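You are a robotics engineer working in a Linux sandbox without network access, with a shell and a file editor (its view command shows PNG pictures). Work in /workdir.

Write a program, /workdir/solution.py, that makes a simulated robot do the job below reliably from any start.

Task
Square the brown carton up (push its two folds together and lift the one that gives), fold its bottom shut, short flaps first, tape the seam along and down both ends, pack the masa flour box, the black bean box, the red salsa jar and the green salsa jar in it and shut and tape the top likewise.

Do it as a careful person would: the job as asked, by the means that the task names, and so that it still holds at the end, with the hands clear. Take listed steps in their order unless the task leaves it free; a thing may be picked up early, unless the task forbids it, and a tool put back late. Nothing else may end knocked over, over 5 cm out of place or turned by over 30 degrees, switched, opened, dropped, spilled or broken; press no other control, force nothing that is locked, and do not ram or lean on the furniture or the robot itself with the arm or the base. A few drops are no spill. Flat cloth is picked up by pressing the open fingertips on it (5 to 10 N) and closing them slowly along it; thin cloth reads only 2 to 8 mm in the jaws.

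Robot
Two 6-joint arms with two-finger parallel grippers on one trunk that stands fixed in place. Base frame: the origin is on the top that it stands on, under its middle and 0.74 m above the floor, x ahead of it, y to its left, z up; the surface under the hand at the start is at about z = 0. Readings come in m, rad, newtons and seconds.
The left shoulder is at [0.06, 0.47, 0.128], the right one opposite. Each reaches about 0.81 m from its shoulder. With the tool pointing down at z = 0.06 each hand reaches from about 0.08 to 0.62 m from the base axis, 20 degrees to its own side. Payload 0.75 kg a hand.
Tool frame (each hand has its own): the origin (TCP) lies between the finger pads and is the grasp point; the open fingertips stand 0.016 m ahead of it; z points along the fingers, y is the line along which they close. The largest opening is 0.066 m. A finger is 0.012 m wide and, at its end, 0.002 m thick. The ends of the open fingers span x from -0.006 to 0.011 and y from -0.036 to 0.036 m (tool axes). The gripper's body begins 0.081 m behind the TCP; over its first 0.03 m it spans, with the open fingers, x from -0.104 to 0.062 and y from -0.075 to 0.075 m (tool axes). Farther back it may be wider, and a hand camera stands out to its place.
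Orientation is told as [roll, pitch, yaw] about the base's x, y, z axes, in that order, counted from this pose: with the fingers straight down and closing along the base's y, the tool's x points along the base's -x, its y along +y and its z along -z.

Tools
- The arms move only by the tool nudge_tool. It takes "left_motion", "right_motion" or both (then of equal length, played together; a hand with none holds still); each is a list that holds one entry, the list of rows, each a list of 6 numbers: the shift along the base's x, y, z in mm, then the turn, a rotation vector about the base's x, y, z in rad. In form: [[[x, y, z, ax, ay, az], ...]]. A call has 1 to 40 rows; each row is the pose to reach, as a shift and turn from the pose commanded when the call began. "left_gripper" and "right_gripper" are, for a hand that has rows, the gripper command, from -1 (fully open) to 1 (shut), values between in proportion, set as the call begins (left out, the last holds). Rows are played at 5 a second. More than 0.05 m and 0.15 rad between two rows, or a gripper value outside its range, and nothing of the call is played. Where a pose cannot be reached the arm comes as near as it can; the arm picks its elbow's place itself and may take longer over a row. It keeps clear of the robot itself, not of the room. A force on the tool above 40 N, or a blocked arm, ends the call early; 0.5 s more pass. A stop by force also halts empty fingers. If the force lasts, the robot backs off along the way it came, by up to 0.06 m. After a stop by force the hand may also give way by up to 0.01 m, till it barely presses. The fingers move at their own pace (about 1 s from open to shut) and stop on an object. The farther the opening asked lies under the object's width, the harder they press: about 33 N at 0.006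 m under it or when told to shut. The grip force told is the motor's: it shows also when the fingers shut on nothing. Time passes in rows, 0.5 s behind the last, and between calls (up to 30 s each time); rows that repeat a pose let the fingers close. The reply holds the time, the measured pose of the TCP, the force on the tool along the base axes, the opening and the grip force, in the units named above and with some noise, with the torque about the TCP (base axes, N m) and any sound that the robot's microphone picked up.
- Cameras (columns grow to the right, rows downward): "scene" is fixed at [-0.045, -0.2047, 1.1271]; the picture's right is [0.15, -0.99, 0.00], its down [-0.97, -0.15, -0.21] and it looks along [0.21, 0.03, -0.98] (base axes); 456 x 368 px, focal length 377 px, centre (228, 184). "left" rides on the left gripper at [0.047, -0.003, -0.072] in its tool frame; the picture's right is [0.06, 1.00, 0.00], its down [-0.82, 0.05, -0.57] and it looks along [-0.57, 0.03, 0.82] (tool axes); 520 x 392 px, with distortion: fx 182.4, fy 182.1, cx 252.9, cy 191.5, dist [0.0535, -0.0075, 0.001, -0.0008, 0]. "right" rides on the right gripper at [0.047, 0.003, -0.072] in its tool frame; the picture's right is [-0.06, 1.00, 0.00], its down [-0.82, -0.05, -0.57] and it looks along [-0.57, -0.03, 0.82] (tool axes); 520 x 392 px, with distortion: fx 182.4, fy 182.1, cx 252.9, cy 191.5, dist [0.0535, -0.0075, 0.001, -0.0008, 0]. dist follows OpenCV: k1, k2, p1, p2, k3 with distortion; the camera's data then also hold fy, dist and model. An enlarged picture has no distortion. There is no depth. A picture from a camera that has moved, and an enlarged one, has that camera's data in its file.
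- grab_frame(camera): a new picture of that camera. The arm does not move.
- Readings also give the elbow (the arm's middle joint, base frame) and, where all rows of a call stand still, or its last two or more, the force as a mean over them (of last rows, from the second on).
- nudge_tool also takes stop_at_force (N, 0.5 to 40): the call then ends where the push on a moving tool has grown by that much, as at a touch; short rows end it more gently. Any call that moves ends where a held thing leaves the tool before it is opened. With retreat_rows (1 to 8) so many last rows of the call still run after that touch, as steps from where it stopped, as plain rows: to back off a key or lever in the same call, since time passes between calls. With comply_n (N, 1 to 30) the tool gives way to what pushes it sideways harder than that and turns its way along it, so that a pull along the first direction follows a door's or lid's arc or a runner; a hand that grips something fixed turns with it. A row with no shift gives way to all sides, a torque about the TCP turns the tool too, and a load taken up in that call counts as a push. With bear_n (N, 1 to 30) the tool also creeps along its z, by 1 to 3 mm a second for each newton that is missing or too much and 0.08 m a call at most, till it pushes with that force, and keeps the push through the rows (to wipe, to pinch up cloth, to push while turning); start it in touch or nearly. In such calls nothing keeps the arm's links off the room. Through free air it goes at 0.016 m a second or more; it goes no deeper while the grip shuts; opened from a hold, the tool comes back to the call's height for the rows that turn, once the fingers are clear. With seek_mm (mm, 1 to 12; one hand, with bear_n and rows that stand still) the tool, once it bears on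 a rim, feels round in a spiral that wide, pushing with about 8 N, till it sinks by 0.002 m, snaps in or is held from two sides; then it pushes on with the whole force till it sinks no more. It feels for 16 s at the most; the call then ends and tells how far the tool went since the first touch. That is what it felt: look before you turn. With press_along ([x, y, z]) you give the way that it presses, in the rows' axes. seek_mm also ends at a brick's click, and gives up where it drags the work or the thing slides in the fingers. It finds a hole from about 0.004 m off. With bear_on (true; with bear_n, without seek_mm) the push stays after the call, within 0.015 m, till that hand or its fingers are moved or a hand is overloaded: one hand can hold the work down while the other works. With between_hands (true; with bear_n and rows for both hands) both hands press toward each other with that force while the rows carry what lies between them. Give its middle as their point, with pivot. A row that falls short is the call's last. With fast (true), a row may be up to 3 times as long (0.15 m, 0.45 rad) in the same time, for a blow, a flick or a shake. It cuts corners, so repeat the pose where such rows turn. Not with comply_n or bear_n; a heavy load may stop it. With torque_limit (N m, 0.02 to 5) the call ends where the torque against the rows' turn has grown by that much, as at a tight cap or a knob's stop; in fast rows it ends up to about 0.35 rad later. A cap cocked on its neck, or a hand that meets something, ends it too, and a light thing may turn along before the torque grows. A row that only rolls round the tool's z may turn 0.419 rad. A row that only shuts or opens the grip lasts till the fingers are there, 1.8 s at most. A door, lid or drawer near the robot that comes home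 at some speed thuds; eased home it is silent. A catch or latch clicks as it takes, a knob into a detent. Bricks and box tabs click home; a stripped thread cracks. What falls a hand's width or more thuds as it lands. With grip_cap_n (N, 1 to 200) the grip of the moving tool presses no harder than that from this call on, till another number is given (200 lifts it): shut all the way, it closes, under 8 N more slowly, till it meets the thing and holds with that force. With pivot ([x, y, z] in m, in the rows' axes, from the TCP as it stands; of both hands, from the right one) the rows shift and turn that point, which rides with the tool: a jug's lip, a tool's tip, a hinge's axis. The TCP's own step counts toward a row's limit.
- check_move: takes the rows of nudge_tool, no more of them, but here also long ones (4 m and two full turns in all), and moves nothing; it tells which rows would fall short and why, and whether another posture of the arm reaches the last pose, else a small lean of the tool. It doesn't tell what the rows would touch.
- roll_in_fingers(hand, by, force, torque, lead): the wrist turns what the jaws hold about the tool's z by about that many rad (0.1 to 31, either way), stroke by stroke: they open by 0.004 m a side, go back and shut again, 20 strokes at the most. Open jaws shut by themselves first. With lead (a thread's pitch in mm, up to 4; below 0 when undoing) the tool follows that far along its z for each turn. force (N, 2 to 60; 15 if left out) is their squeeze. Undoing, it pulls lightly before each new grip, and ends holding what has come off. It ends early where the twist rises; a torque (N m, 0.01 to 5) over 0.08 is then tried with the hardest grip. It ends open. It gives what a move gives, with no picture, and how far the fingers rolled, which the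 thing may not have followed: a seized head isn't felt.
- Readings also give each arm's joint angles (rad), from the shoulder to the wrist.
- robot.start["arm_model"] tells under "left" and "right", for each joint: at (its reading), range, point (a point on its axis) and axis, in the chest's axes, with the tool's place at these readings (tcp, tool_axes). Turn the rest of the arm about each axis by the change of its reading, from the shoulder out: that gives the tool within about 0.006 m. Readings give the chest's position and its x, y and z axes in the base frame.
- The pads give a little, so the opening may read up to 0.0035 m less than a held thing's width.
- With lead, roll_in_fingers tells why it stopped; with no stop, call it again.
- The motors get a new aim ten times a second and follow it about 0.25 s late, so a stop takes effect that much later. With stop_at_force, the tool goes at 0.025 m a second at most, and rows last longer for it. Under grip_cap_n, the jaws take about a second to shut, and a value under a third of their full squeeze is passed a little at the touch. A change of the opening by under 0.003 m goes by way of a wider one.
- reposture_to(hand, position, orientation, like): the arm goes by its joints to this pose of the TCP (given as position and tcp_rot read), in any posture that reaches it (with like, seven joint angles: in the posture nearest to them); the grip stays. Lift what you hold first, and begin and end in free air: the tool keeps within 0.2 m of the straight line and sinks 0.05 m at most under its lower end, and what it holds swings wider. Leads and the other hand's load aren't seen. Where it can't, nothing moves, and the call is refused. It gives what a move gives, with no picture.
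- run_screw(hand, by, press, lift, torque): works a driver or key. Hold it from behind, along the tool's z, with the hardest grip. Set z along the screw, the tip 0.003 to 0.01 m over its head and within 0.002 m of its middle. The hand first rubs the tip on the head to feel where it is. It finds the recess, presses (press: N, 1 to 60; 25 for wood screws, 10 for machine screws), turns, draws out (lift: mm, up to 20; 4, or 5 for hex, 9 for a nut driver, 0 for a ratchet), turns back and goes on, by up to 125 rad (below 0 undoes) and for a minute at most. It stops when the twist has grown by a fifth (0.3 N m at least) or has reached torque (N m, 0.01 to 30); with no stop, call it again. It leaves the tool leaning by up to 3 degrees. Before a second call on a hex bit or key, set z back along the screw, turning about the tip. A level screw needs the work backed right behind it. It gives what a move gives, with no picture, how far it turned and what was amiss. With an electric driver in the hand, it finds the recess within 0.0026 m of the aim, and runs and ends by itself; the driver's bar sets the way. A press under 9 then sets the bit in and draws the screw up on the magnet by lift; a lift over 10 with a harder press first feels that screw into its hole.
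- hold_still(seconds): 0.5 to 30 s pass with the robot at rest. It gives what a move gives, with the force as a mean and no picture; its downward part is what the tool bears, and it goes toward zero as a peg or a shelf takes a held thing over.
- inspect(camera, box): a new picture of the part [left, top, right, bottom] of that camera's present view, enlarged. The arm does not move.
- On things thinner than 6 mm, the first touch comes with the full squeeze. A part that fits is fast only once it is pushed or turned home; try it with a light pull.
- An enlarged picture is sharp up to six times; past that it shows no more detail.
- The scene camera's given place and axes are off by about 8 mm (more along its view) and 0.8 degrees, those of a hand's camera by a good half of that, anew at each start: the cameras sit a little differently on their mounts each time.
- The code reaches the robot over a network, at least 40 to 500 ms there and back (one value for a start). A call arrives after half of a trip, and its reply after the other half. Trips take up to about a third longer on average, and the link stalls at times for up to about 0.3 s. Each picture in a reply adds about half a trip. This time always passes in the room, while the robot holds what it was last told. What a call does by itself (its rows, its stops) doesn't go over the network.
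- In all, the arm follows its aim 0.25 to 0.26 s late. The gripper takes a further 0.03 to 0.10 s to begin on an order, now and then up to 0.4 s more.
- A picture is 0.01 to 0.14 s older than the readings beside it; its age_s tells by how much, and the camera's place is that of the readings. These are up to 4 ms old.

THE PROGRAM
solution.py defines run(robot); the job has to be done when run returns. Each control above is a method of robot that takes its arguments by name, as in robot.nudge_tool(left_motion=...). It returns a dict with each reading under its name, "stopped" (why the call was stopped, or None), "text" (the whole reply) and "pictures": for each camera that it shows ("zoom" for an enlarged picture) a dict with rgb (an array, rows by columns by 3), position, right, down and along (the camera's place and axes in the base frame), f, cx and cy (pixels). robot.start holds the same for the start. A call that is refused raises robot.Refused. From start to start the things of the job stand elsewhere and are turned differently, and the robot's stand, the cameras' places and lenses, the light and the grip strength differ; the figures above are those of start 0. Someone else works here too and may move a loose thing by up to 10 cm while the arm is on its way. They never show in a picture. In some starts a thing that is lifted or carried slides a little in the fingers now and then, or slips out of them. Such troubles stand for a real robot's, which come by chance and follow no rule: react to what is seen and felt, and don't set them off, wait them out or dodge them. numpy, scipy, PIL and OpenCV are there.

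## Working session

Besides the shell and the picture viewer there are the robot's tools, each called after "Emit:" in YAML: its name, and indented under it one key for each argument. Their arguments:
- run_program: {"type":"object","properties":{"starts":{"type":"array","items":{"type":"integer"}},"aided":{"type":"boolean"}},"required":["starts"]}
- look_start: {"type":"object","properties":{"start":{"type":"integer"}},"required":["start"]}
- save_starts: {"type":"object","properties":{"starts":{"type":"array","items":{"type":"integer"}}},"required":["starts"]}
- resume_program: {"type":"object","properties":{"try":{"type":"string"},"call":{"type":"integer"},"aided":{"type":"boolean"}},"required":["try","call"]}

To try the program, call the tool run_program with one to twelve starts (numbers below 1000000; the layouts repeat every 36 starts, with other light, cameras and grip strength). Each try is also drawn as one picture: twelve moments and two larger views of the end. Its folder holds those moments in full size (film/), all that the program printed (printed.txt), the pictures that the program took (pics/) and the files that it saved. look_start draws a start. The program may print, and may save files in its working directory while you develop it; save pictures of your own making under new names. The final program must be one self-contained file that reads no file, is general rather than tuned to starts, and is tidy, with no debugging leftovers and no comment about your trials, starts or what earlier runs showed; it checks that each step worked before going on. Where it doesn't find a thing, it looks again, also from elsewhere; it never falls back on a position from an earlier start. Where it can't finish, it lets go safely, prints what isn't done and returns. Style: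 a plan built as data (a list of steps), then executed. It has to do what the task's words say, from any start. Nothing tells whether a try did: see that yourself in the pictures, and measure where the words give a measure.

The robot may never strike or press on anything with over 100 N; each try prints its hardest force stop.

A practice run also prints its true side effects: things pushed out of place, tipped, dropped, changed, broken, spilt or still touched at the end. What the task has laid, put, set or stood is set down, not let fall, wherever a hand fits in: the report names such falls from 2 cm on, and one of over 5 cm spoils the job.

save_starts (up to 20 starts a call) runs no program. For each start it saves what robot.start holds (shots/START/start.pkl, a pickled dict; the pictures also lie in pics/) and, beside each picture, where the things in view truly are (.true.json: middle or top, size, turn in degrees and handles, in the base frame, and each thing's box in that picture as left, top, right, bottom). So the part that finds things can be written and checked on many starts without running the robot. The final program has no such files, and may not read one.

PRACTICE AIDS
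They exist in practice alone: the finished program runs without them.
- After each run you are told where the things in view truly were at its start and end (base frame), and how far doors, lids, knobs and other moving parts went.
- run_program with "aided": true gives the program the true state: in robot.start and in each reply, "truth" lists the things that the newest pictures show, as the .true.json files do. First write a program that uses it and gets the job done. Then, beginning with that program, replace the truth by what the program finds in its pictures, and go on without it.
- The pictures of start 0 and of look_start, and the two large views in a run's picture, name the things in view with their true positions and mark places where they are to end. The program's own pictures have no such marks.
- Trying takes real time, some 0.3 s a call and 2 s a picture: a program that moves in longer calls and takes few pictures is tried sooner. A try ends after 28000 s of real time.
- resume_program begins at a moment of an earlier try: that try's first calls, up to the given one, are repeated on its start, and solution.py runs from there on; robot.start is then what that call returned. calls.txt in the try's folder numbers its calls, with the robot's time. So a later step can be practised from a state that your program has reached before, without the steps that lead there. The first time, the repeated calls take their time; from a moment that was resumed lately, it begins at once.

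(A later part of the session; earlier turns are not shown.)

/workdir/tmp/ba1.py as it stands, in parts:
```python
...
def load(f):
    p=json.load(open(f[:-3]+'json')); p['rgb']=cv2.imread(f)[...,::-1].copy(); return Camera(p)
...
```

```bash
cd /workdir; cat dev/kin.py dev/cam.py dev/rig.py
```

```text
import numpy as np
from scipy.spatial.transform import Rotation as Rot

DOWN = np.diag([-1.0, 1.0, -1.0])
X, Y, Z = np.eye(3)
SIDES = ('left', 'right')


def vec(*a):
    return np.array(a, float)


def unit(v):
    v = np.asarray(v, float)
    return v / np.linalg.norm(v)


def rot(axis, angle):
    return Rot.from_rotvec(np.asarray(axis, float) * angle).as_matrix()


def rotvec(R):
    return Rot.from_matrix(R).as_rotvec()


def pose(p, R=None):
    T = np.eye(4)
    T[:3, 3] = p
    if R is not None:
        T[:3, :3] = R
    return T


def inv(T):
    return pose(-T[:3, :3].T @ T[:3, 3], T[:3, :3].T)


def at(T, p):
    return np.asarray(p, float) @ T[:3, :3].T + T[:3, 3]


def aim(z, back):
    """Tool axes with the fingers along z and the hand camera on the side of `back`."""
    z = unit(z)
    x = unit(np.asarray(back, float) - z * np.dot(back, z))
    return np.column_stack([x, np.cross(z, x), z])


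def blend(A, B, t):
    R = Rot.from_rotvec(rotvec(B[:3, :3] @ A[:3, :3].T) * t).as_matrix() @ A[:3, :3]
    return pose(A[:3, 3] + (B[:3, 3] - A[:3, 3]) * t, R)


def gap(A, B):
    return np.linalg.norm(A[:3, 3] - B[:3, 3]), np.linalg.norm(rotvec(A[:3, :3] @ B[:3, :3].T))


SHOULDER = {'left': vec(0.06, 0.47, 0.128), 'right': vec(0.06, -0.47, 0.128)}
SIGN = {'left': vec(-1, 1, 1, -1, 1, -1), 'right': vec(1, 1, 1, 1, 1, 1)}
UPPER, FORE, HAND = vec(0.0596, 0, 0.3), 0.3, 0.1998
LOW = vec(-3.054, -1.815, 0.035, -3.054, -1.832, -3.054)
HIGH = vec(3.054, 1.221, 3.106, 3.054, 2.199, 3.054)


def rz(a):
    c, s = np.cos(a), np.sin(a)
    return np.array([[c, -s, 0], [s, c, 0], [0, 0, 1.0]])


def ry(a):
    c, s = np.cos(a), np.sin(a)
    return np.array([[c, 0, s], [0, 1.0, 0], [-s, 0, c]])


def rx(a):
    c, s = np.cos(a), np.sin(a)
    return np.array([[1.0, 0, 0], [0, c, -s], [0, s, c]])


def chain(side, q):
    """Tool pose, joint points and joint axes; q is counted as for the right arm."""
    R0 = rz(q[0])
    R1 = R0 @ ry(q[1])
    R2 = R1 @ ry(q[2])
    R3 = R2 @ rz(q[3])
    R4 = R3 @ ry(q[4])
    s = SHOULDER[side]
    e = s + R1 @ UPPER
    w = e + R2[:, 2] * FORE
    T = pose(w + R4[:, 2] * HAND, R4 @ rz(q[5]))
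    return T, np.array([s, s, e, w, w, w]), np.array([Z, R0[:, 1], R0[:, 1], R2[:, 2], R3[:, 1], R4[:, 2]])


def fk(side, q):
    return chain(side, q)[0]


def jacobian(side, q):
    T, points, axes = chain(side, q)
    return np.vstack([np.cross(axes, T[:3, 3] - points).T, axes.T])


def wrap(a):
    return (a + np.pi) % (2 * np.pi) - np.pi


def ik(side, T, near=None):
    """Joint angles for a tool pose, in the posture nearest to `near`; None if out of reach."""
    w = T[:3, 3] - T[:3, 2] * HAND - SHOULDER[side]
    upper, lead = np.linalg.norm(UPPER), np.arctan2(UPPER[0], UPPER[2])
    r, d = np.hypot(w[0], w[1]), np.linalg.norm(w)
    c = (d * d - upper ** 2 - FORE ** 2) / (2 * upper * FORE)
    if abs(c) > 1:
        return None
    bend = np.arccos(c)
    q0 = np.arctan2(w[1], w[0])
    q1 = np.arctan2(r, w[2]) - np.arctan2(FORE * np.sin(bend), upper + FORE * c) - lead
    q2 = bend + lead
    M = (rz(q0) @ ry(q1 + q2)).T @ T[:3, :3]
    q3, q4, q5 = np.arctan2(M[1, 2], M[0, 2]), np.arccos(np.clip(M[2, 2], -1, 1)), np.arctan2(M[2, 1], -M[2, 0])
    both = [vec(q0, q1, q2, q3, q4, q5), vec(q0, q1, q2, wrap(q3 + np.pi), -q4, wrap(q5 + np.pi))]
    if near is None:
        return min(both, key=lambda q: abs(q[3]))
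    for q in both:
        q[[3, 5]] = near[[3, 5]] + wrap(q[[3, 5]] - near[[3, 5]])
    return min(both, key=lambda q: np.abs(q - near).sum())


def postures(side, T):
    """All joint angles within the limits for a tool pose."""
    q = ik(side, T)
    if q is None:
        return []
    flipped = vec(*q[:3], wrap(q[3] + np.pi), -q[4], wrap(q[5] + np.pi))
    return [p for p in (q, flipped) if margin(p) > 0]


def margin(q):
    return -1.0 if q is None else min((q - LOW).min(), (HIGH - q).min())
import cv2
from scipy.ndimage import map_coordinates
from scipy.optimize import least_squares


class Camera:
    """A picture with its lens and its place (columns of T: right, down, along)."""

    def __init__(self, pic, T=None):
        self.rgb = pic.get('rgb')
        self.K = np.array([[pic['f'], 0, pic['cx']], [0, pic.get('fy', pic['f']), pic['cy']], [0, 0, 1]])
        self.dist = np.array(pic.get('dist', np.zeros(5)), float)
        R = Rot.from_matrix(np.column_stack([pic['right'], pic['down'], pic['along']])).as_matrix()
        self.told = pose(pic['position'], R)
        self.T = self.told if T is None else T

    def project(self, points, T=None):
        p = at(inv(self.T if T is None else T), points)
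        x, y = np.moveaxis(p[..., :2] / np.maximum(p[..., 2:], 1e-3), -1, 0)
        k1, k2, p1, p2, _ = self.dist
        r = np.minimum(x * x + y * y, 4.0)
        s = 1 + k1 * r + k2 * r * r
        u = x * s + 2 * p1 * x * y + p2 * (r + 2 * x * x)
        v = y * s + p1 * (r + 2 * y * y) + 2 * p2 * x * y
        return np.stack([self.K[0, 0] * u + self.K[0, 2], self.K[1, 1] * v + self.K[1, 2]], -1) - 0.5

    def local_rays(self, px):
        px = np.asarray(px, float) + 0.5
        n = cv2.undistortPointsIter(px.reshape(-1, 1, 2), self.K, self.dist, None, None, (3, 30, 1e-6)).reshape(px.shape)
        d = np.concatenate([n, np.ones(px.shape[:-1] + (1,))], -1)
        return d / np.linalg.norm(d, axis=-1, keepdims=True)

    def rays(self, px):
        return self.local_rays(px) @ self.T[:3, :3].T

    def on_plane(self, px, z=0.0):
        d = self.rays(px)
        return self.T[:3, 3] + d * (z - self.T[2, 3]) / d[..., 2:]


class Trouble(Exception):
    """A step did not work."""


OPEN = 0.066
FRICTION = vec(0.003, 0.004, 0.007, 0.004, 0.002, 0.004)


def sag(q):
    """How far the soft joints hang beyond their command."""
    return vec(0, 0.002 + 0.004 * np.sin(q[1] + 0.5), 0.0185 * np.sin(q[1] + q[2]), 0, 0, 0)


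def path_of(start, targets, speed=0.15, spin=0.6):
    """Poses at five a second on straight lines through the targets."""
    out = []
    for end in targets:
        d, a = gap(start, end)
        n = max(1, int(np.ceil(5 * max(d / speed, a / spin))))
        out += [blend(start, end, (i + 1) / n) for i in range(n)]
        start = end
    return out


class Arm:
    """What is known of one arm. Joint angles and poses are the true ones, after calibration."""

    def __init__(self, side, reading):
        self.side = side
        self.offset = np.zeros(6)
        self.lens = np.eye(4)
        self.lean = np.zeros(6)
        self.take(reading)
        self.resync()

    def take(self, reading):
        self.raw = np.delete(reading[self.side + '_joint angles'], 2) * SIGN[self.side]
        turn = Rot.from_euler('xyz', reading[self.side + '_tcp_rot']).as_matrix() @ DOWN
        self.told = pose(reading[self.side + '_position'], turn)
        self.gap = reading[self.side + '_finger_gap']
        self.squeeze = reading[self.side + '_grasp_force']
        self.force = np.array(reading[self.side + '_wrist_force'])

    def resync(self):
        self.cmd = fk(self.side, self.raw - sag(self.raw))
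        self.goal = self.q
        self.lean[:] = 0

    def learn(self, share):
        """In free air, what the tool lies off its aim is an error in the record of the command."""
        now, aimed = self.T, self.aimed
        turn = rot(rotvec(now[:3, :3] @ aimed[:3, :3].T), share)
        self.cmd = pose(self.cmd[:3, 3] + share * (now - aimed)[:3, 3], turn @ self.cmd[:3, :3])

    @property
    def q(self):
        return self.raw + self.offset

    @property
    def T(self):
        return fk(self.side, self.q) @ inv(fk(self.side, self.raw)) @ self.told

    @property
    def aimed(self):
        return fk(self.side, self.goal)

    def solve(self, poses, near=None):
        """Joint angles along a path of poses."""
        out, q = [], self.goal if near is None else near
        for T in poses:
            q = ik(self.side, T, q)
            if margin(None if q is None else q - self.offset) < 0.01:
                raise Trouble('the %s arm cannot reach %s' % (self.side, np.round(T[:3, 3], 3)))
            out.append(q)
        return out

    def swing(self, q, start=None, pace=1.0):
        """Joint angles along a straight line in joint space."""
        start = self.goal if start is None else start
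        P = [fk(self.side, start + (q - start) * t) for t in np.linspace(0, 1, 11)]
        d, a = np.max([gap(A, B) for A, B in zip(P, P[1:])], 0) * 10
        n = int(max(d / 0.042, a / 0.135, np.abs(q - start).max() / 0.17) / pace) + 1
        return [start + (q - start) * (i + 1) / n for i in range(n)]

    def commands(self, joints):
        """Poses to command so that the joints, soft and sticky, pass through these angles."""
        out = []
        for q in joints:
            self.lean = np.clip(self.lean + (q - self.goal), -FRICTION, FRICTION)
            self.goal = q
            out.append(fk(self.side, q - self.offset - sag(q) + self.lean))
        return out


class Rig:
    """The robot's controls, in true poses."""

    def __init__(self, robot):
        self.robot = robot
        self.arms = {s: Arm(s, robot.start) for s in SIDES}
        self.left, self.right = self.arms['left'], self.arms['right']
        scene = robot.start['pictures']['scene']
        self.frame = scene['rgb'].shape[1::-1]
        self.scene = Camera(scene)
        self.lenses = {s: Camera(robot.start['pictures'][s]) for s in SIDES}
        self.mounts = {s: inv(self.arms[s].told) @ self.lenses[s].told for s in SIDES}
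        self.heard = ''

    def call(self, name, **args):
        reply = getattr(self.robot, name)(**args)
        if 'left_position' in reply:
            for arm in self.arms.values():
                arm.take(reply)
        return reply

    def play(self, joints, gaps=None, **options):
        """Runs the arms together through lists of joint angles; False if they were stopped."""
        n = max(len(j) for j in joints.values())
        cmds = {a: a.commands(list(j) + [j[-1]] * (n - len(j))) for a, j in joints.items()}
        rows, last = {a: [] for a in cmds}, {a: a.cmd for a in cmds}
        for i in range(n):
            steps = [gap(last[a], c[i]) for a, c in cmds.items()]
            k = int(max(max(d / 0.049, t / 0.147) for d, t in steps)) + 1
            for a, c in cmds.items():
                rows[a] += [blend(last[a], c[i], (j + 1) / k) for j in range(k)]
                last[a] = c[i]
        for i in range(0, len(rows[a]), 40):
            args = dict(options)
            for a, poses in rows.items():
                args[a.side + '_motion'] = [[
                    np.r_[(T[:3, 3] - a.cmd[:3, 3]) * 1000, rotvec(T[:3, :3] @ a.cmd[:3, :3].T)].round(5).tolist()
                    for T in poses[i:i + 40]]]
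                a.cmd = poses[i:i + 40][-1]
                if gaps and a in gaps:
                    args[a.side + '_gripper'] = float(1 - 2 * np.clip(gaps[a] / OPEN, 0, 1))
            reply = self.call('nudge_tool', **args)
            self.heard = reply['text']
            if reply['stopped'] or 'out of reach' in reply['text']:
                for a in rows:
                    a.resync()
                return False
        return True

    def move(self, arm, *targets, speed=0.15, spin=0.6, gap=None, **options):
        joints = arm.solve(path_of(arm.aimed, targets, speed, spin))
        return self.play({arm: joints}, None if gap is None else {arm: gap}, **options)

    def move_both(self, left, right, speed=0.15, spin=0.6, gaps=None):
        """Both hands through their targets, arriving at each pair together."""
        paths, last = {self.left: [], self.right: []}, (self.left.aimed, self.right.aimed)
        for pair in zip(left, right):
            n = max(len(path_of(A, [B], speed, spin)) for A, B in zip(last, pair))
            for path, A, B in zip(paths.values(), last, pair):
                path += [blend(A, B, (i + 1) / n) for i in range(n)]
            last = pair
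        return self.play({a: a.solve(p) for a, p in paths.items()}, gaps)

    def swing(self, goals, gaps=None, pace=1.0):
        """Moves arms by their joints; a goal is a pose, joint angles or a list of those."""
        joints = {}
        for arm, targets in goals.items():
            joints[arm], last = [], arm.goal
            for g in targets if isinstance(targets, list) else [targets]:
                q = g if g.ndim == 1 else arm.solve([g], last)[0]
                joints[arm] += arm.swing(q, last, pace)
                last = q
        done = self.play(joints, gaps)
        for arm in goals:
            arm.learn(0.8 if gap(arm.T, arm.aimed)[0] > 0.006 else 0.3)
        return done

    def settle(self, *arms, within=0.0012, tries=2):
        """Takes out what the joints have fallen short by, in free air."""
        for _ in range(tries):
            off = [a for a in arms if gap(a.T, a.aimed)[0] > within]
            if not off:
                return
            for a in off:
                error = a.goal - a.q
                a.lean = np.where(abs(error) > 0.0015, np.sign(error) * FRICTION, a.lean)
                a.learn(1.0)
            self.play({a: [a.goal] for a in off})

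    def grip(self, arm, gap, rows=4, **options):
        return self.play({arm: [arm.goal] * rows}, {arm: gap}, **options)

    def place_of(self, name):
        if name == 'scene':
            return self.scene.T
        return self.arms[name].T @ self.mounts[name] @ self.arms[name].lens

    def look(self, name, around=None):
        """A picture from a camera; enlarged to the given points, if there are any."""
        if around is None:
            picture = self.call('grab_frame', camera=name)['pictures'][name]
        else:
            lens = self.scene if name == 'scene' else self.lenses[name]
            size = vec(*lens.rgb.shape[1::-1])
            px = np.clip(lens.project(around, self.place_of(name)), 0, size)
            half = size / 2 * np.clip((np.ptp(px, axis=0) / size).max(), 1 / 6, 1)
            middle = np.clip((px.min(0) + px.max(0)) / 2, half, size - half)
            box = np.r_[middle - half, middle + half].round().astype(int).tolist()
            picture = self.call('inspect', camera=name, box=box)['pictures']['zoom']
        camera = Camera(picture)
        told = self.scene.told if name == 'scene' else self.arms[name].told @ self.mounts[name]
        camera.T = self.place_of(name) @ pose(np.zeros(3), told[:3, :3].T @ camera.told[:3, :3])
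        return camera
```

```bash
cd /workdir; cat dev/dbg.py dev/xh.py dev/e9.py dev/e11.py; cat mk.sh dry.py mont.py
```

```text
import pickle, os, time, signal, traceback
np.set_printoptions(precision=4, suppress=True, linewidth=170)


def watchdog(wall=900, cpu=200):
    def bark(*a):
        raise SystemExit('watchdog')
    signal.signal(signal.SIGALRM, bark); signal.alarm(wall)
    signal.signal(signal.SIGPROF, bark); signal.setitimer(signal.ITIMER_PROF, cpu)
watchdog()

TRUTH, COUNT, LOG = {}, [0], []
_call = Rig.call
def _logged(self, name, **args):
    COUNT[0] += 1
    r = _call(self, name, **args)
    for t in r.get('truth') or []:
        TRUTH[t['name'].replace('brown carton ', '')] = dict(t, n=COUNT[0])
    if name == 'nudge_tool':
        odd = [l for l in r['text'].split('\n') if not l.startswith(('left_', 'right_', 'chest', 'clock')) and 'joints allow' not in l and 'stops so far' not in l]
        if odd or r['stopped']:
            print('   !!', COUNT[0], odd)
        LOG.append({a.side: (a.goal.copy(), a.q, a.lean.copy(), 0, a.force) for a in self.arms.values() if a.side + '_motion' in args})
    return r
Rig.call = _logged

def flatten(o):
    if isinstance(o, Arm): return ('@arm', o.side)
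    if isinstance(o, Rig): return ('@rig',)
    if type(o).__module__ == Rig.__module__ and hasattr(o, '__dict__') and not callable(o):
        return ('@obj', type(o).__name__, {k: flatten(v) for k, v in o.__dict__.items()})
    if isinstance(o, dict): return {k: flatten(v) for k, v in o.items()}
    if isinstance(o, list): return [flatten(v) for v in o]
    return o

def inflate(o, rig):
    if isinstance(o, tuple) and o and isinstance(o[0], str):
        if o[0] == '@arm': return rig.arms[o[1]]
        if o[0] == '@rig': return rig
        if o[0] == '@obj':
            x = globals()[o[1]].__new__(globals()[o[1]]); x.__dict__.update(inflate(o[2], rig)); return x
    if isinstance(o, dict): return {k: inflate(v, rig) for k, v in o.items()}
    if isinstance(o, list): return [inflate(v, rig) for v in o]
    return o

def save(rig, name=None, extra=None):
    d = dict(arms={s: a.__dict__ for s, a in rig.arms.items()}, n=COUNT[0], truth=TRUTH, extra=flatten(extra),
             rig=flatten({k: v for k, v in rig.__dict__.items() if k not in ('robot', 'arms', 'left', 'right')}))
    pickle.dump(d, open('ck%d.pkl' % COUNT[0], 'wb'))
    pickle.dump(LOG, open('log.pkl', 'wb'))
    print('## saved', name or '', 'call', COUNT[0])

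def begin(robot, run=None, n=None):
    for t in robot.start.get('truth') or []:
        TRUTH[t['name'].replace('brown carton ', '')] = t
    if run is None:
        return Rig(robot), None
    import glob
    d = pickle.load(open(glob.glob('/workdir/runs/%03d_*/ck%d.pkl' % (run, n))[0], 'rb'))
    rig = Rig.__new__(Rig); rig.robot = robot; rig.arms = {}
    for s in SIDES:
        rig.arms[s] = Arm.__new__(Arm); rig.arms[s].__dict__.update(d['arms'][s])
    rig.left, rig.right = rig.arms['left'], rig.arms['right']
    rig.__dict__.update(inflate(d['rig'], rig)); COUNT[0] = d['n']
    TRUTH.update({**d['truth'], **TRUTH})
    return rig, inflate(d['extra'], rig)

def show(a, tag=''):
    M, C = a.T, a.aimed
    print(f'[{COUNT[0]}] {tag} {a.side} p', M[:3, 3], 'err', np.round((M[:3, 3] - C[:3, 3]) * 1000, 1), np.round(np.degrees(rotvec(M[:3, :3] @ C[:3, :3].T)), 1), 'F', a.force, 'gap', a.gap, a.squeeze)

def cube(c, r):
    return np.asarray(c) + np.array([[i, j, k] for i in (-1, 1) for j in (-1, 1) for k in (-1, 1)]) * r

def peek(rig, c, r=0.15, cam='scene', tag=''):
    p = rig.look(cam, cube(c, r))
    n = COUNT[0]
    print(f'[{n}] {tag}', ' '.join('%s=%d' % (k.replace(' flap', '').replace(' bottom', 'B').replace(' top', 'T').replace(' wall', 'W'), t['now']) for k, t in sorted(TRUTH.items()) if 'now' in t and t.get('n') == n and t['now'] != 0),
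          [(k, t.get('centre') or t.get('top'), t.get('yaw'), t.get('tilt')) for k, t in TRUTH.items() if k in ('brown carton',) and t.get('n') == n])
    return p


def down(p, yaw=0.0):
    return pose(p, rz(yaw) @ DOWN)

def hand(p, z, back):
    return pose(p, aim(z, back))

def best_yaw(arm, p, yaw, any_yaw=False):
    out = np.arctan2(*(p - SHOULDER[arm.side])[1::-1])
    return out if any_yaw else out + wrap(2 * (yaw - out)) / 2

def shift(T, *d):
    return pose(T[:3, 3] + (vec(*d) if len(d) == 3 else d[0]), T[:3, :3])

def carry(rig, arm, p, yaw, to, yaw2, jar):
    p, to = vec(p[0], p[1], 0.052), vec(to[0], to[1], 0.052)
    A, B = down(p, best_yaw(arm, p, yaw, jar)), down(to, best_yaw(arm, to, yaw2, jar))
    rig.swing({arm: shift(A, 0, 0, 0.07)}, {arm: OPEN}); rig.settle(arm)
    rig.move(arm, A); show(arm, 'at')
    rig.grip(arm, 0); show(arm, 'grip')
    rig.move(arm, shift(A, 0, 0, 0.085))
    rig.swing({arm: shift(B, 0, 0, 0.085)})
    rig.move(arm, B); show(arm, 'put')
    rig.grip(arm, OPEN)
    rig.move(arm, shift(B, 0, 0, 0.07))

def tip(p, R):
    return pose(p - R[:, 2] * 0.016, R)

def gun_truth():
    g = TRUTH['red tape gun']
    h = np.array(g['handles'][0]); c = np.array(g['centre'])
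    yaw = np.radians(g['yaw']); R = rz(yaw)
    return pose(vec(c[0], c[1], 0.03) + R @ vec(0.141, -0.055, 0), R)

def gun_at(p, t, lean):
    """Gun frame with roller centre p, travel t, handle leaning forward by lean from the vertical."""
    a = -(Z * np.cos(lean) + t * np.sin(lean)); k = np.cross(Z, t)
    return pose(p, np.column_stack([a, np.cross(k, a), k]))

def gun_grip(alpha, a, k=-0.006):
    return hand(vec(a, 0.037, k), vec(np.cos(alpha), 0, -np.sin(alpha)), -Z)

def gun_in_hand(arm, nsign=None):
    """Gun frame from the truth's two points and the pinch axis."""
    g = TRUTH['red tape gun']; h = np.array(g['handles'][0]); c = np.array(g['centre'])
    n = arm.T[:3, 1] * np.sign(arm.T[:3, 1] @ (c - h) if nsign is None else nsign)
    d = c - h; a = unit(d - n * (d @ n))
    pitch = np.arctan2(d @ n, np.linalg.norm(d - n * (d @ n))) - np.arctan2(0.018, 0.093)
    R = np.column_stack([a, n, np.cross(a, n)])
    G = pose(h - R @ vec(-0.234, 0.037, 0), R)
    H = inv(G) @ arm.T
    print('  gun: roller', G[:3, 3], 'grip at', H[:3, 3], 'alpha %.1f pitch %.1f' % (np.degrees(np.arctan2(-H[2, 2], H[0, 2])), np.degrees(pitch)), 'gap', arm.gap)
    return G, H

def watch(rig, arm, eye, target, up=Z):
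    """Puts the hand camera at eye, looking at target."""
    sight = unit(np.asarray(target) - eye)
    R = aim(sight, up) @ ry(0.607 - 0.3)
    rig.swing({arm: pose(eye - R @ vec(0.047, 0, -0.072), R)})

def lying():
    """lf, direction to the right fold, wall angle: from the truth."""
    c = TRUTH.get('brown carton'); w = TRUTH['left wall']
    ax = -unit(np.array(w['axis']) * vec(1, 1, 0)); u = np.cross(ax, Z)
    p = np.array(w['pivot']); th = np.radians(w['now'])
    return p * vec(1, 1, 0) - u * 0.15 * np.cos(th), u, w['now']

def nose(p, R, d):
    """Hand pose whose fingertips' corner that leads along d is at p."""
    c = max((R @ vec(x, 0, 0.016) for x in (-0.006, 0.011)), key=lambda c: c @ d)
    return pose(p - c, R)

def el(d, e):
    return aim(d * np.cos(np.radians(e)) - Z * np.sin(np.radians(e)), -d * np.sin(np.radians(e)) - Z * np.cos(np.radians(e)))

def tips(p, R):
    return pose(p - R @ vec(0.0035, 0, 0.017), R)

def finger(p, R, d, gap=OPEN):
    """Hand pose with the tip of the finger on the side of d at p."""
    return pose(p - R @ vec(0.0035, np.sign(R[:, 1] @ d) * (gap / 2 + 0.001), 0.017), R)

def carton_truth():
    """Frame at the walls' middle: x from the right wall to the left, z toward the top flaps."""
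    g = lambda k: np.array(TRUTH[k]['centre'])
    l, r = g('left wall'), g('right wall')
    u = unit(l - r); h = np.array(TRUTH['left wall']['axis']) * -1.0; h = unit(h - u * (h @ u))
    return pose((l + r) / 2, np.column_stack([u, np.cross(h, u), h]))

def clamp_pose(c, d, roll, half, tilt=0.0):
    """Hand that points along d at the wall `half` before c; roll 0 has the camera below."""
    R = aim(d, -Z); axis = d * np.sign(d[1])
    R = rot(axis, roll) @ R @ ry(tilt)
    return tips(c - d * half, R)
def run(robot):
    watchdog(600)
    rig, _ = begin(robot, 9, 118)
    L, R = rig.left, rig.right
    C = vec(0.25, 0.03, 0.06)
    peek(rig, C, 0.2)
    lf, w, th = lying(); print(lf, w, th)
    rf = lf + 0.36 * w; hinge = lf + 0.21 * w
    def arc(r, a):
        a = np.radians(a)
        return hinge + 0.0037 * Z + r * (w * np.cos(a) + Z * np.sin(a))
    def edge(d, e): return aim(d * np.cos(np.radians(e)) - Z * np.sin(np.radians(e)), np.cross(w, Z))
    RL, RR = edge(w, 45), edge(-w, 60)
    l = lambda p: finger(p, RL, -w, 0.012); r = lambda p: finger(p, RR, w)
    rig.swing({L: l(lf - 0.025 * w + 0.05 * Z), R: r(rf + 0.025 * w + 0.05 * Z)}, {L: 0.012}); rig.settle(L, R)
    rig.move_both([l(lf - 0.012 * w + 0.003 * Z)], [r(rf + 0.012 * w + 0.009 * Z)]); rig.settle(L, R, within=0.0007); show(L); show(R)
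    rig.move_both([l(lf + 0.004 * w + 0.003 * Z)], [r(rf - 0.005 * w + 0.009 * Z)], speed=0.03); show(L); show(R)
    rig.look('left', cube(lf, 0.015)); rig.look('right', cube(rf, 0.015))
    for a in (8, 14, 20, 26, 35):
        rig.move(R, r(arc(0.145, a)), speed=0.05); show(R)
        peek(rig, C, 0.2)
    if TRUTH['left wall']['now'] < 10 and 'dry' not in os.getcwd(): return
    rig.move(R, r(arc(0.145, 45)), r(arc(0.143, 60)), r(arc(0.14, 70)), r(arc(0.134, 80)), r(arc(0.12, 88)), r(arc(0.113, 93)), speed=0.05); show(R); show(L)
    peek(rig, C, 0.2)
    save(rig)
    rig.move(L, shift(L.aimed, -0.12 * w + 0.01 * Z))
    peek(rig, C, 0.2)
    def press(a): return r(arc(0.15 - 0.036 / np.sin(np.radians(a)), a) + 0.003 * w)
    rig.move(R, press(105), press(115), press(125), speed=0.05); show(R)
    peek(rig, C, 0.2)
    rig.move(R, press(115), press(105), r(arc(0.14, 90)), r(arc(0.17, 70)), r(arc(0.19, 50)), speed=0.08)
    peek(rig, C, 0.2)
    rig.call('hold_still', seconds=5)
    peek(rig, C, 0.2)
    print(lying())
    save(rig)
def run(robot):
    watchdog(600)
    rig, _ = begin(robot, 24, 148)
    L, R = rig.left, rig.right
    C = carton_truth(); c, u = C[:3, 3], C[:3, 0]; print(C)
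    def both(c, u, roll, half): return clamp_pose(c, -u, roll, half), clamp_pose(c, u, roll, half)
    def go(*pairs, **k): rig.move_both([p[0] for p in pairs], [p[1] for p in pairs], **k); show(L); show(R)
    a, b = both(c + 0.03 * Z, u, 0, 0.15); print(ik('left', a), ik('right', b))
    rig.swing({L: a, R: b}, {L: OPEN, R: OPEN})
    go(both(c, u, 0, 0.135)); rig.settle(L, R)
    go(both(c, u, 0, 0.102), speed=0.04)
    peek(rig, c, 0.2)
    c2 = vec(0.27, -0.05, 0.17)
    go(both(c + 0.09 * Z, u, 0, 0.102), both(c2, Y, np.pi / 4, 0.102), both(c2, Y, np.pi / 2, 0.102), speed=0.1)
    peek(rig, c2, 0.2)
    c2[2] = 0.126
    go(both(c2, Y, np.pi / 2, 0.102), speed=0.05)
    go(both(c2, Y, np.pi / 2, 0.15), speed=0.05)
    peek(rig, c2, 0.2); print(carton_truth())
    save(rig)
    def flap(d, a, e, r=0.05):
        a = np.radians(a)
        return tips(vec(c2[0], c2[1], 0.173) - d * 0.105 + r * (Z * np.cos(a) + d * np.sin(a)) + 0.005 * (Z * np.sin(a) - d * np.cos(a)), el(d, e))
    def flaps(a, e): return flap(-Y, a, e), flap(Y, a, e)
    a, b = flaps(-30, 35)
    rig.swing({L: a, R: b}); rig.settle(L, R)
    for amax in (45, 90, 115, 135):
        go(*[flaps(a, 35 + 0.24 * a) for a in np.linspace(0, amax, 7)], speed=0.08)
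        peek(rig, c2 + 0.05 * Z, 0.17, tag='pushed')
        go(*[flaps(a, 35 + 0.24 * a) for a in np.linspace(amax, -10, 7)], speed=0.1)
        peek(rig, c2 + 0.05 * Z, 0.17, tag='free')
    save(rig)
#!/bin/bash
cd /workdir/dev; cat kin.py cam.py rig.py calib.py $(cat parts.txt) dbg.py "$@" > ../solution.py; python3 -m py_compile ../solution.py
#!/usr/bin/env python3
"""Kinematic dry run of solution.py (experiments with truth from a checkpoint): reach errors only."""
import sys, os, pickle, numpy as np, runpy, io, contextlib
os.makedirs('/workdir/tmp/dry', exist_ok=True); os.chdir('/workdir/tmp/dry')
g = {'__name__': 'sol'}; exec(compile(open('/workdir/solution.py').read(), 'solution.py', 'exec'), g)
start = pickle.load(open('/workdir/shots/0/start.pkl', 'rb'))
class Robot:
    start = start
    class Refused(Exception): pass
def call(self, name, **args):
    g['COUNT'][0] += 1
    if name == 'nudge_tool':
        for a in self.arms.values():
            a.raw = a.goal - a.offset; a.told = g['fk'](a.side, a.raw)
        return {'text': '', 'stopped': None}
    cam = args.get('camera', 'scene')
    return {'pictures': {cam: start['pictures'][cam], 'zoom': start['pictures'][cam]}, 'text': '', 'stopped': None}
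g['Rig'].call = call
g['save'] = lambda *a, **k: None
out = io.StringIO()
try:
    with contextlib.redirect_stdout(out):
        g['run'](Robot())
    print(out.getvalue() if len(sys.argv) > 1 else '', 'dry run OK, calls', g['COUNT'][0])
except BaseException:
    print(out.getvalue()[-600:]); raise
#!/usr/bin/env python3
"""mont.py run pattern cols width [first:last:step] -> tmp/m.png"""
import sys, glob, cv2, numpy as np, os
run = sorted(glob.glob(f'/workdir/runs/{sys.argv[1]}*'))[-1] if sys.argv[1]!='last' else sorted(glob.glob('/workdir/runs/*'))[-1]
fs=[]
for pat in sys.argv[2].split(','):
    fs += glob.glob(f'{run}/pics/*{pat}*.png') if not pat.startswith('/') else glob.glob(f'{run}{pat}')
fs=sorted(set(fs), key=lambda f:(int(''.join(c for c in os.path.basename(f).split('_')[0] if c.isdigit()) or 0),f))
cols, w = int(sys.argv[3]), int(sys.argv[4])
if len(sys.argv) > 5:
    a=sys.argv[5]
    if ':' in a: fs = fs[slice(*[int(x) if x else None for x in a.split(':')])]
    elif '-' in a:
        lo,hi=map(int,a.split('-')); fs=[f for f in fs if lo<=int(os.path.basename(f).split('_')[0])<=hi]
    else: fs=[f for f in fs if int(os.path.basename(f).split('_')[0]) in map(int,a.split(','))]
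h = int(w * 0.78)
ims = []
for f in fs:
    im = cv2.resize(cv2.imread(f), (w, h), interpolation=cv2.INTER_AREA)
    cv2.putText(im, os.path.basename(f)[:-4], (3, 14), 0, 0.5, (0, 0, 255), 1)
    ims.append(im)
while len(ims) % cols: ims.append(np.zeros((h, w, 3), np.uint8))
cv2.imwrite('/workdir/tmp/m.png', np.vstack([np.hstack(ims[i:i + cols]) for i in range(0, len(ims), cols)]))
print(run, len(fs))
```

```bash
cd /workdir; cat dev/calib.py; cat shots/0/pics/000_scene.true.json | python3 -c "
import json,sys
d=json.load(sys.stdin)
print(type(d))
for t in (d if isinstance(d,list) else d.get('things',d)): print(t)"
```

```text
def twist(x):
    return pose(x[:3], Rot.from_rotvec(x[3:6]).as_matrix())


def corners(middle, half):
    return np.asarray(middle) + np.array([[i, j, k] for i in (-1, 1) for j in (-1, 1) for k in (-1, 1)]) * half


def grey(rgb):
    return cv2.cvtColor(rgb, cv2.COLOR_RGB2GRAY)


def sheet_map(camera, sheet, size, scale):
    """For each cell of a grid on the plane `sheet`, the pixel that shows it."""
    u, v = np.meshgrid(np.arange(size[0]), np.arange(size[1]))
    grid = np.stack([(u - size[0] / 2) / scale, (v - size[1] / 2) / scale, u * 0], -1)
    return camera.project(at(sheet, grid)).astype(np.float32)


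def flatten_on(camera, px):
    return grey(cv2.remap(camera.rgb, px[..., 0], px[..., 1], cv2.INTER_CUBIC))


def match_sheets(a, b):
    """The homography between two flattened views, with the matches that bear it out."""
    sift = cv2.SIFT_create(contrastThreshold=0.02)
    (ka, da), (kb, db) = (sift.detectAndCompute(cv2.normalize(g, None, 0, 255, cv2.NORM_MINMAX), None) for g in (a, b))
    if min(len(ka), len(kb)) < 10:
        return None
    pairs = [m for m, n in cv2.BFMatcher().knnMatch(da, db, k=2) if m.distance < 0.82 * n.distance]
    if len(pairs) < 10:
        return None
    pa, pb = np.float32([ka[m.queryIdx].pt for m in pairs]), np.float32([kb[m.trainIdx].pt for m in pairs])
    H, good = cv2.findHomography(pa, pb, cv2.RANSAC, 3)
    if H is None or good.sum() < 10 or not 0.3 < np.linalg.det(H[:2, :2]) < 3:
        return None
    return H, pa[good[:, 0] > 0], pb[good[:, 0] > 0]


def sample(field, points):
    points = np.asarray(points, np.float32)
    return np.stack([map_coordinates(field[..., k], points.T[::-1], order=1) for k in range(field.shape[-1])], -1)


def triangulate(cameras, pixels):
    A, b = 0, 0
    for camera, px in zip(cameras, pixels):
        d = camera.rays(px)
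        across = np.eye(3) - d[..., :, None] * d[..., None, :]
        A, b = A + across, b + across @ camera.T[:3, 3]
    return np.linalg.solve(A, b[..., None])[..., 0]


def sheet_pose(middle, normal):
    right = unit(np.cross(Z, normal))
    return pose(middle, np.column_stack([right, np.cross(-normal, right), -normal]))


def locate_sheet(scene, views, guess):
    """The leaflet's plane, from what the scene camera and the hand views see of it."""
    maps = [sheet_map(c, guess, (900, 640), 1000) for c in [scene] + views]
    flats = [flatten_on(c, m) for c, m in zip([scene] + views, maps)]
    middles, normals = [], []
    for view, px, flat in zip(views, maps[1:], flats[1:]):
        found = match_sheets(flats[0], flat)
        if found and len(found[1]) >= 15:
            P = triangulate((scene, view), (sample(maps[0], found[1]), sample(px, found[2])))
            normal = np.linalg.svd(P - P.mean(0), full_matrices=False)[2][2]
            normals.append(normal * np.sign(normal[2]))
            middles.append(P)
    if not middles:
        return None
    return sheet_pose(np.percentile(np.vstack(middles), [3, 97], axis=0).mean(0), unit(np.median(normals, 0)))


def track_sheet(scene, views, sheet):
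    """Marks of the leaflet: their scene pixels and, for each view, which of them it shows and where."""
    size = (640, 480)
    maps = [sheet_map(c, sheet, size, 1300) for c in [scene] + views]
    flats = [flatten_on(c, m) for c, m in zip([scene] + views, maps)]
    model = cv2.GaussianBlur(flats[0].astype(np.float32), (0, 0), 1.5)
    marks = cv2.goodFeaturesToTrack(model[50:-50, 50:-50], 160, 0.03, 17)[:, 0].astype(int) + 50
    seen = []
    for view, px, flat in zip(views, maps[1:], flats[1:]):
        found, ids, places = match_sheets(flats[0], flat), [], []
        if found:
            px = cv2.warpPerspective(px, found[0], size, flags=cv2.INTER_LINEAR | cv2.WARP_INVERSE_MAP)
            image = cv2.GaussianBlur(flatten_on(view, px).astype(np.float32), (0, 0), 1.5)
            for j, (u, v) in enumerate(marks):
                patch = image[v - 22:v + 23, u - 22:u + 23]
                s = cv2.matchTemplate(patch, model[v - 16:v + 17, u - 16:u + 17], cv2.TM_CCOEFF_NORMED)
                b, a = np.unravel_index(s.argmax(), s.shape)
                if s.max() > 0.85 and 0 < min(a, b) and max(a, b) < 12 and patch.min() > 5:
                    da = (s[b, a - 1] - s[b, a + 1]) / 2 / (s[b, a - 1] - 2 * s[b, a] + s[b, a + 1] - 1e-9)
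                    db = (s[b - 1, a] - s[b + 1, a]) / 2 / (s[b - 1, a] - 2 * s[b, a] + s[b + 1, a] - 1e-9)
                    ids.append(j)
                    places.append((u + a - 6 + da, v + b - 6 + db))
        seen.append((ids, sample(px, places)) if len(ids) >= 12 else None)
    return maps[0][marks[:, 1], marks[:, 0]], seen


def adjust(rig, scene, shots, sheet):
    """Fits the joints' zero errors and the cameras' mounts to the views of the leaflet."""
    marks, seen = track_sheet(scene, [view for _, _, view in shots], sheet)
    rays = scene.local_rays(marks)
    used = [(arm, fk(arm.side, raw), raw, view) + s for (arm, raw, view), s in zip(shots, seen) if s]
    spread = np.r_[[0.008] * 3, [0.01] * 3, 1, 1, 1, np.tile(np.r_[[0.03] * 6, [0.003] * 3, [0.005] * 3], 2)]
    first = {'left': 9, 'right': 21}

    def places(x):
        S, L = scene.T @ twist(x[:6]), sheet @ twist(vec(0, 0, x[6], x[7], x[8], 0))
        d = rays @ S[:3, :3].T
        return S[:3, 3] + d * ((L[:3, 3] - S[:3, 3]) @ L[:3, 2] / (d @ L[:3, 2]))[:, None]

    def misfit(x):
        P, out = places(x), []
        for arm, told, raw, view, ids, px in used:
            k, mount = first[arm.side], rig.mounts[arm.side]
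            T = fk(arm.side, raw + x[k:k + 6]) @ mount @ twist(x[k + 6:k + 12]) @ inv(told @ mount) @ view.told
            out.append(((view.project(P[ids], T) - px) * 182 / view.K[0, 0] * 4 / np.sqrt(len(ids))).ravel())
        return np.concatenate(out + [x / spread * 0.08])

    if min(sum(u[0] is arm for u in used) for arm in rig.arms.values()) < 4:
        return None
    fit = least_squares(misfit, np.zeros(33), loss='soft_l1', f_scale=0.2, x_scale=spread.clip(0, 0.03), max_nfev=25)
    return fit.x, np.median(abs(fit.fun)), places(fit.x)[np.unique(np.concatenate([u[4] for u in used]))], len(used)


# Where the hand stands, how it is rolled about its line of sight, and how far that line lies off the camera's axis.
VIEWS = {
    'right': [((0.24, -0.30, 0.30), 0.0, -0.35), ((0.24, -0.42, 0.17), 0.5, 0.40), ((0.30, -0.20, 0.24), -0.4, 0.40),
              ((0.30, -0.05, 0.16), 0.5, 0.35), ((0.20, -0.10, 0.17), -0.5, -0.30), ((0.19, -0.22, 0.14), 0.1, 0.30),
              ((0.20, -0.38, 0.26), -0.3, -0.25)],
    'left': [((0.30, 0.18, 0.24), 0.0, -0.30), ((0.28, 0.02, 0.17), 0.4, -0.30), ((0.24, -0.08, 0.18), -0.5, 0.30),
             ((0.20, -0.02, 0.26), 0.5, 0.35), ((0.17, 0.12, 0.15), -0.4, -0.25), ((0.33, 0.08, 0.14), 0.0, 0.35),
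             ((0.26, 0.24, 0.15), 0.5, 0.30)]}
REST = {'left': vec(-0.55, -0.55, 1.95, 0, 1.55, 0), 'right': vec(0.35, -0.75, 2.1, 0, 1.6, 0)}


def view_pose(point, target, roll, off):
    sight = unit(target - vec(*point) - 0.06 * Z)
    return pose(point, aim(sight, rot(sight, roll) @ -Z) @ ry(0.607 - off))


def calibrate(rig):
    """Learns the true hand and camera poses by looking at the leaflet from many postures."""
    sheet = sheet_pose(vec(0.54, -0.28, 0.13), unit(vec(-2, 0, 1)))
    shots, scene = [], None
    rig.swing({rig.left: REST['left'], rig.right: REST['right']})
    for arm in (rig.right, rig.left):
        for i, (point, roll, off) in enumerate(VIEWS[arm.side]):
            if i == 0 and scene is None:
                scene = rig.look('scene', at(sheet, corners(np.zeros(3), vec(0.32, 0.22, 0.04))))
            q = ik(arm.side, view_pose(point, sheet[:3, 3], roll, off))
            if margin(q) < 0.08:
                continue
            rig.swing({arm: [q, q]})
            around = at(sheet, corners(np.zeros(3), vec(0.26, 0.18, 0))) if arm is rig.left else None
            shots.append((arm, arm.raw, rig.look(arm.side, around)))
            if arm is rig.right and i in (2, 6):
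                found = locate_sheet(scene, [s[2] for s in shots], sheet)
                sheet = sheet if found is None else found
        rig.swing({arm: REST[arm.side]})
    scene = rig.look('scene', at(sheet, corners(np.zeros(3), vec(0.23, 0.17, 0))))
    result = adjust(rig, scene, shots, sheet)
    if result is None or result[1] > 0.2:
        raise Trouble('the leaflet could not be matched for the calibration')
    x, _, rig.leaflet, _ = result
    rig.scene.T = scene.T @ twist(x[:6]) @ inv(scene.T) @ rig.scene.T
    for arm, k in ((rig.left, 9), (rig.right, 21)):
        arm.offset, arm.lens = x[k:k + 6], twist(x[k + 6:k + 12])
        arm.goal = arm.goal + arm.offset
    return result
<class 'dict'>
{'name': 'masa flour box', 'centre': [0.235, 0.176, 0.038], 'size': [0.085, 0.045, 0.075], 'yaw': 149.0, 'tilt': 0, 'foot_top_z': [0.0, 0.075], 'box': [97, 134, 134, 171]}
{'name': 'brown carton inside', 'top': [0.012, -0.191, 0.079], 'size': [0.198, 0.138], 'yaw': -89.0}
{'name': 'black bean box', 'centre': [0.312, -0.132, 0.033], 'size': [0.07, 0.04, 0.065], 'yaw': 86.0, 'tilt': 0, 'foot_top_z': [0.0, 0.065], 'box': [208, 133, 234, 156]}
{'name': 'red salsa jar', 'centre': [0.41, 0.084, 0.036], 'size': [0.054, 0.054, 0.072], 'yaw': 130.0, 'tilt': 0, 'foot_top_z': [0.0, 0.072], 'box': [147, 91, 168, 116]}
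{'name': 'green salsa jar', 'centre': [0.223, -0.033, 0.036], 'size': [0.054, 0.054, 0.072], 'yaw': 179.0, 'tilt': 0, 'foot_top_z': [0.0, 0.072], 'box': [173, 156, 194, 179]}
{'name': 'red tape gun', 'centre': [0.328, -0.435, 0.029], 'size': [0.307, 0.125, 0.058], 'yaw': -87.0, 'tilt': 0, 'foot_top_z': [0.0, 0.058], 'handles': [[0.305, -0.343, 0.029]], 'box': [270, 134, 366, 182]}
{'name': 'brown carton back top flap', 'centre': [0.147, -0.339, 0.011], 'handles': [[0.177, -0.339, 0.011]], 'moves': 'turns', 'axis': [-0.01, 1.0, 0.0], 'pivot': [0.109, -0.34, 0.011], 'now': 0.0, 'shut_open': [90.0, 0.0], 'box': [246, 192, 317, 227]}
{'name': 'brown carton back wall', 'centre': [0.058, -0.34, 0.011], 'moves': 'turns', 'axis': [-1.0, -0.01, 0.0], 'pivot': [0.059, -0.445, 0.009], 'now': 178.0, 'shut_open': [90.0, 0.0], 'box': [240, 217, 310, 262]}
{'name': 'brown carton front top flap', 'centre': [0.145, -0.189, 0.002], 'handles': [[0.175, -0.189, 0.002]], 'moves': 'turns', 'axis': [0.01, -1.0, 0.0], 'pivot': [0.107, -0.19, 0.002], 'now': 0.0, 'shut_open': [90.0, 0.0], 'box': [200, 186, 249, 217]}
{'name': 'brown carton left top flap', 'centre': [0.141, -0.159, 0.008], 'handles': [[0.171, -0.159, 0.008]], 'moves': 'turns', 'axis': [-0.01, 1.0, -0.03], 'pivot': [0.103, -0.16, 0.008], 'now': 0.0, 'shut_open': [90.0, 0.0], 'box': [196, 187, 247, 218]}
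{'name': 'brown carton back bottom flap', 'centre': [-0.031, -0.341, 0.011], 'handles': [[-0.06, -0.376, 0.011]], 'moves': 'turns', 'axis': [0.01, -1.0, 0.0], 'pivot': [0.007, -0.341, 0.011], 'now': 0.0, 'shut_open': [90.0, 0.0], 'box': [238, 252, 311, 288]}
{'name': 'carton leaflet', 'centre': [0.603, -0.216, 0.133], 'size': [0.42, 0.193, 0.265], 'yaw': -76.0, 'tilt': 0, 'foot_top_z': [0.0, 0.265], 'box': [188, 0, 345, 100]}
{'name': 'brown carton left wall', 'centre': [0.056, -0.16, 0.008], 'moves': 'turns', 'axis': [-1.0, -0.01, 0.0], 'pivot': [0.057, -0.235, 0.009], 'now': 2.0, 'shut_open': [90.0, 0.0], 'box': [189, 211, 244, 250]}
```

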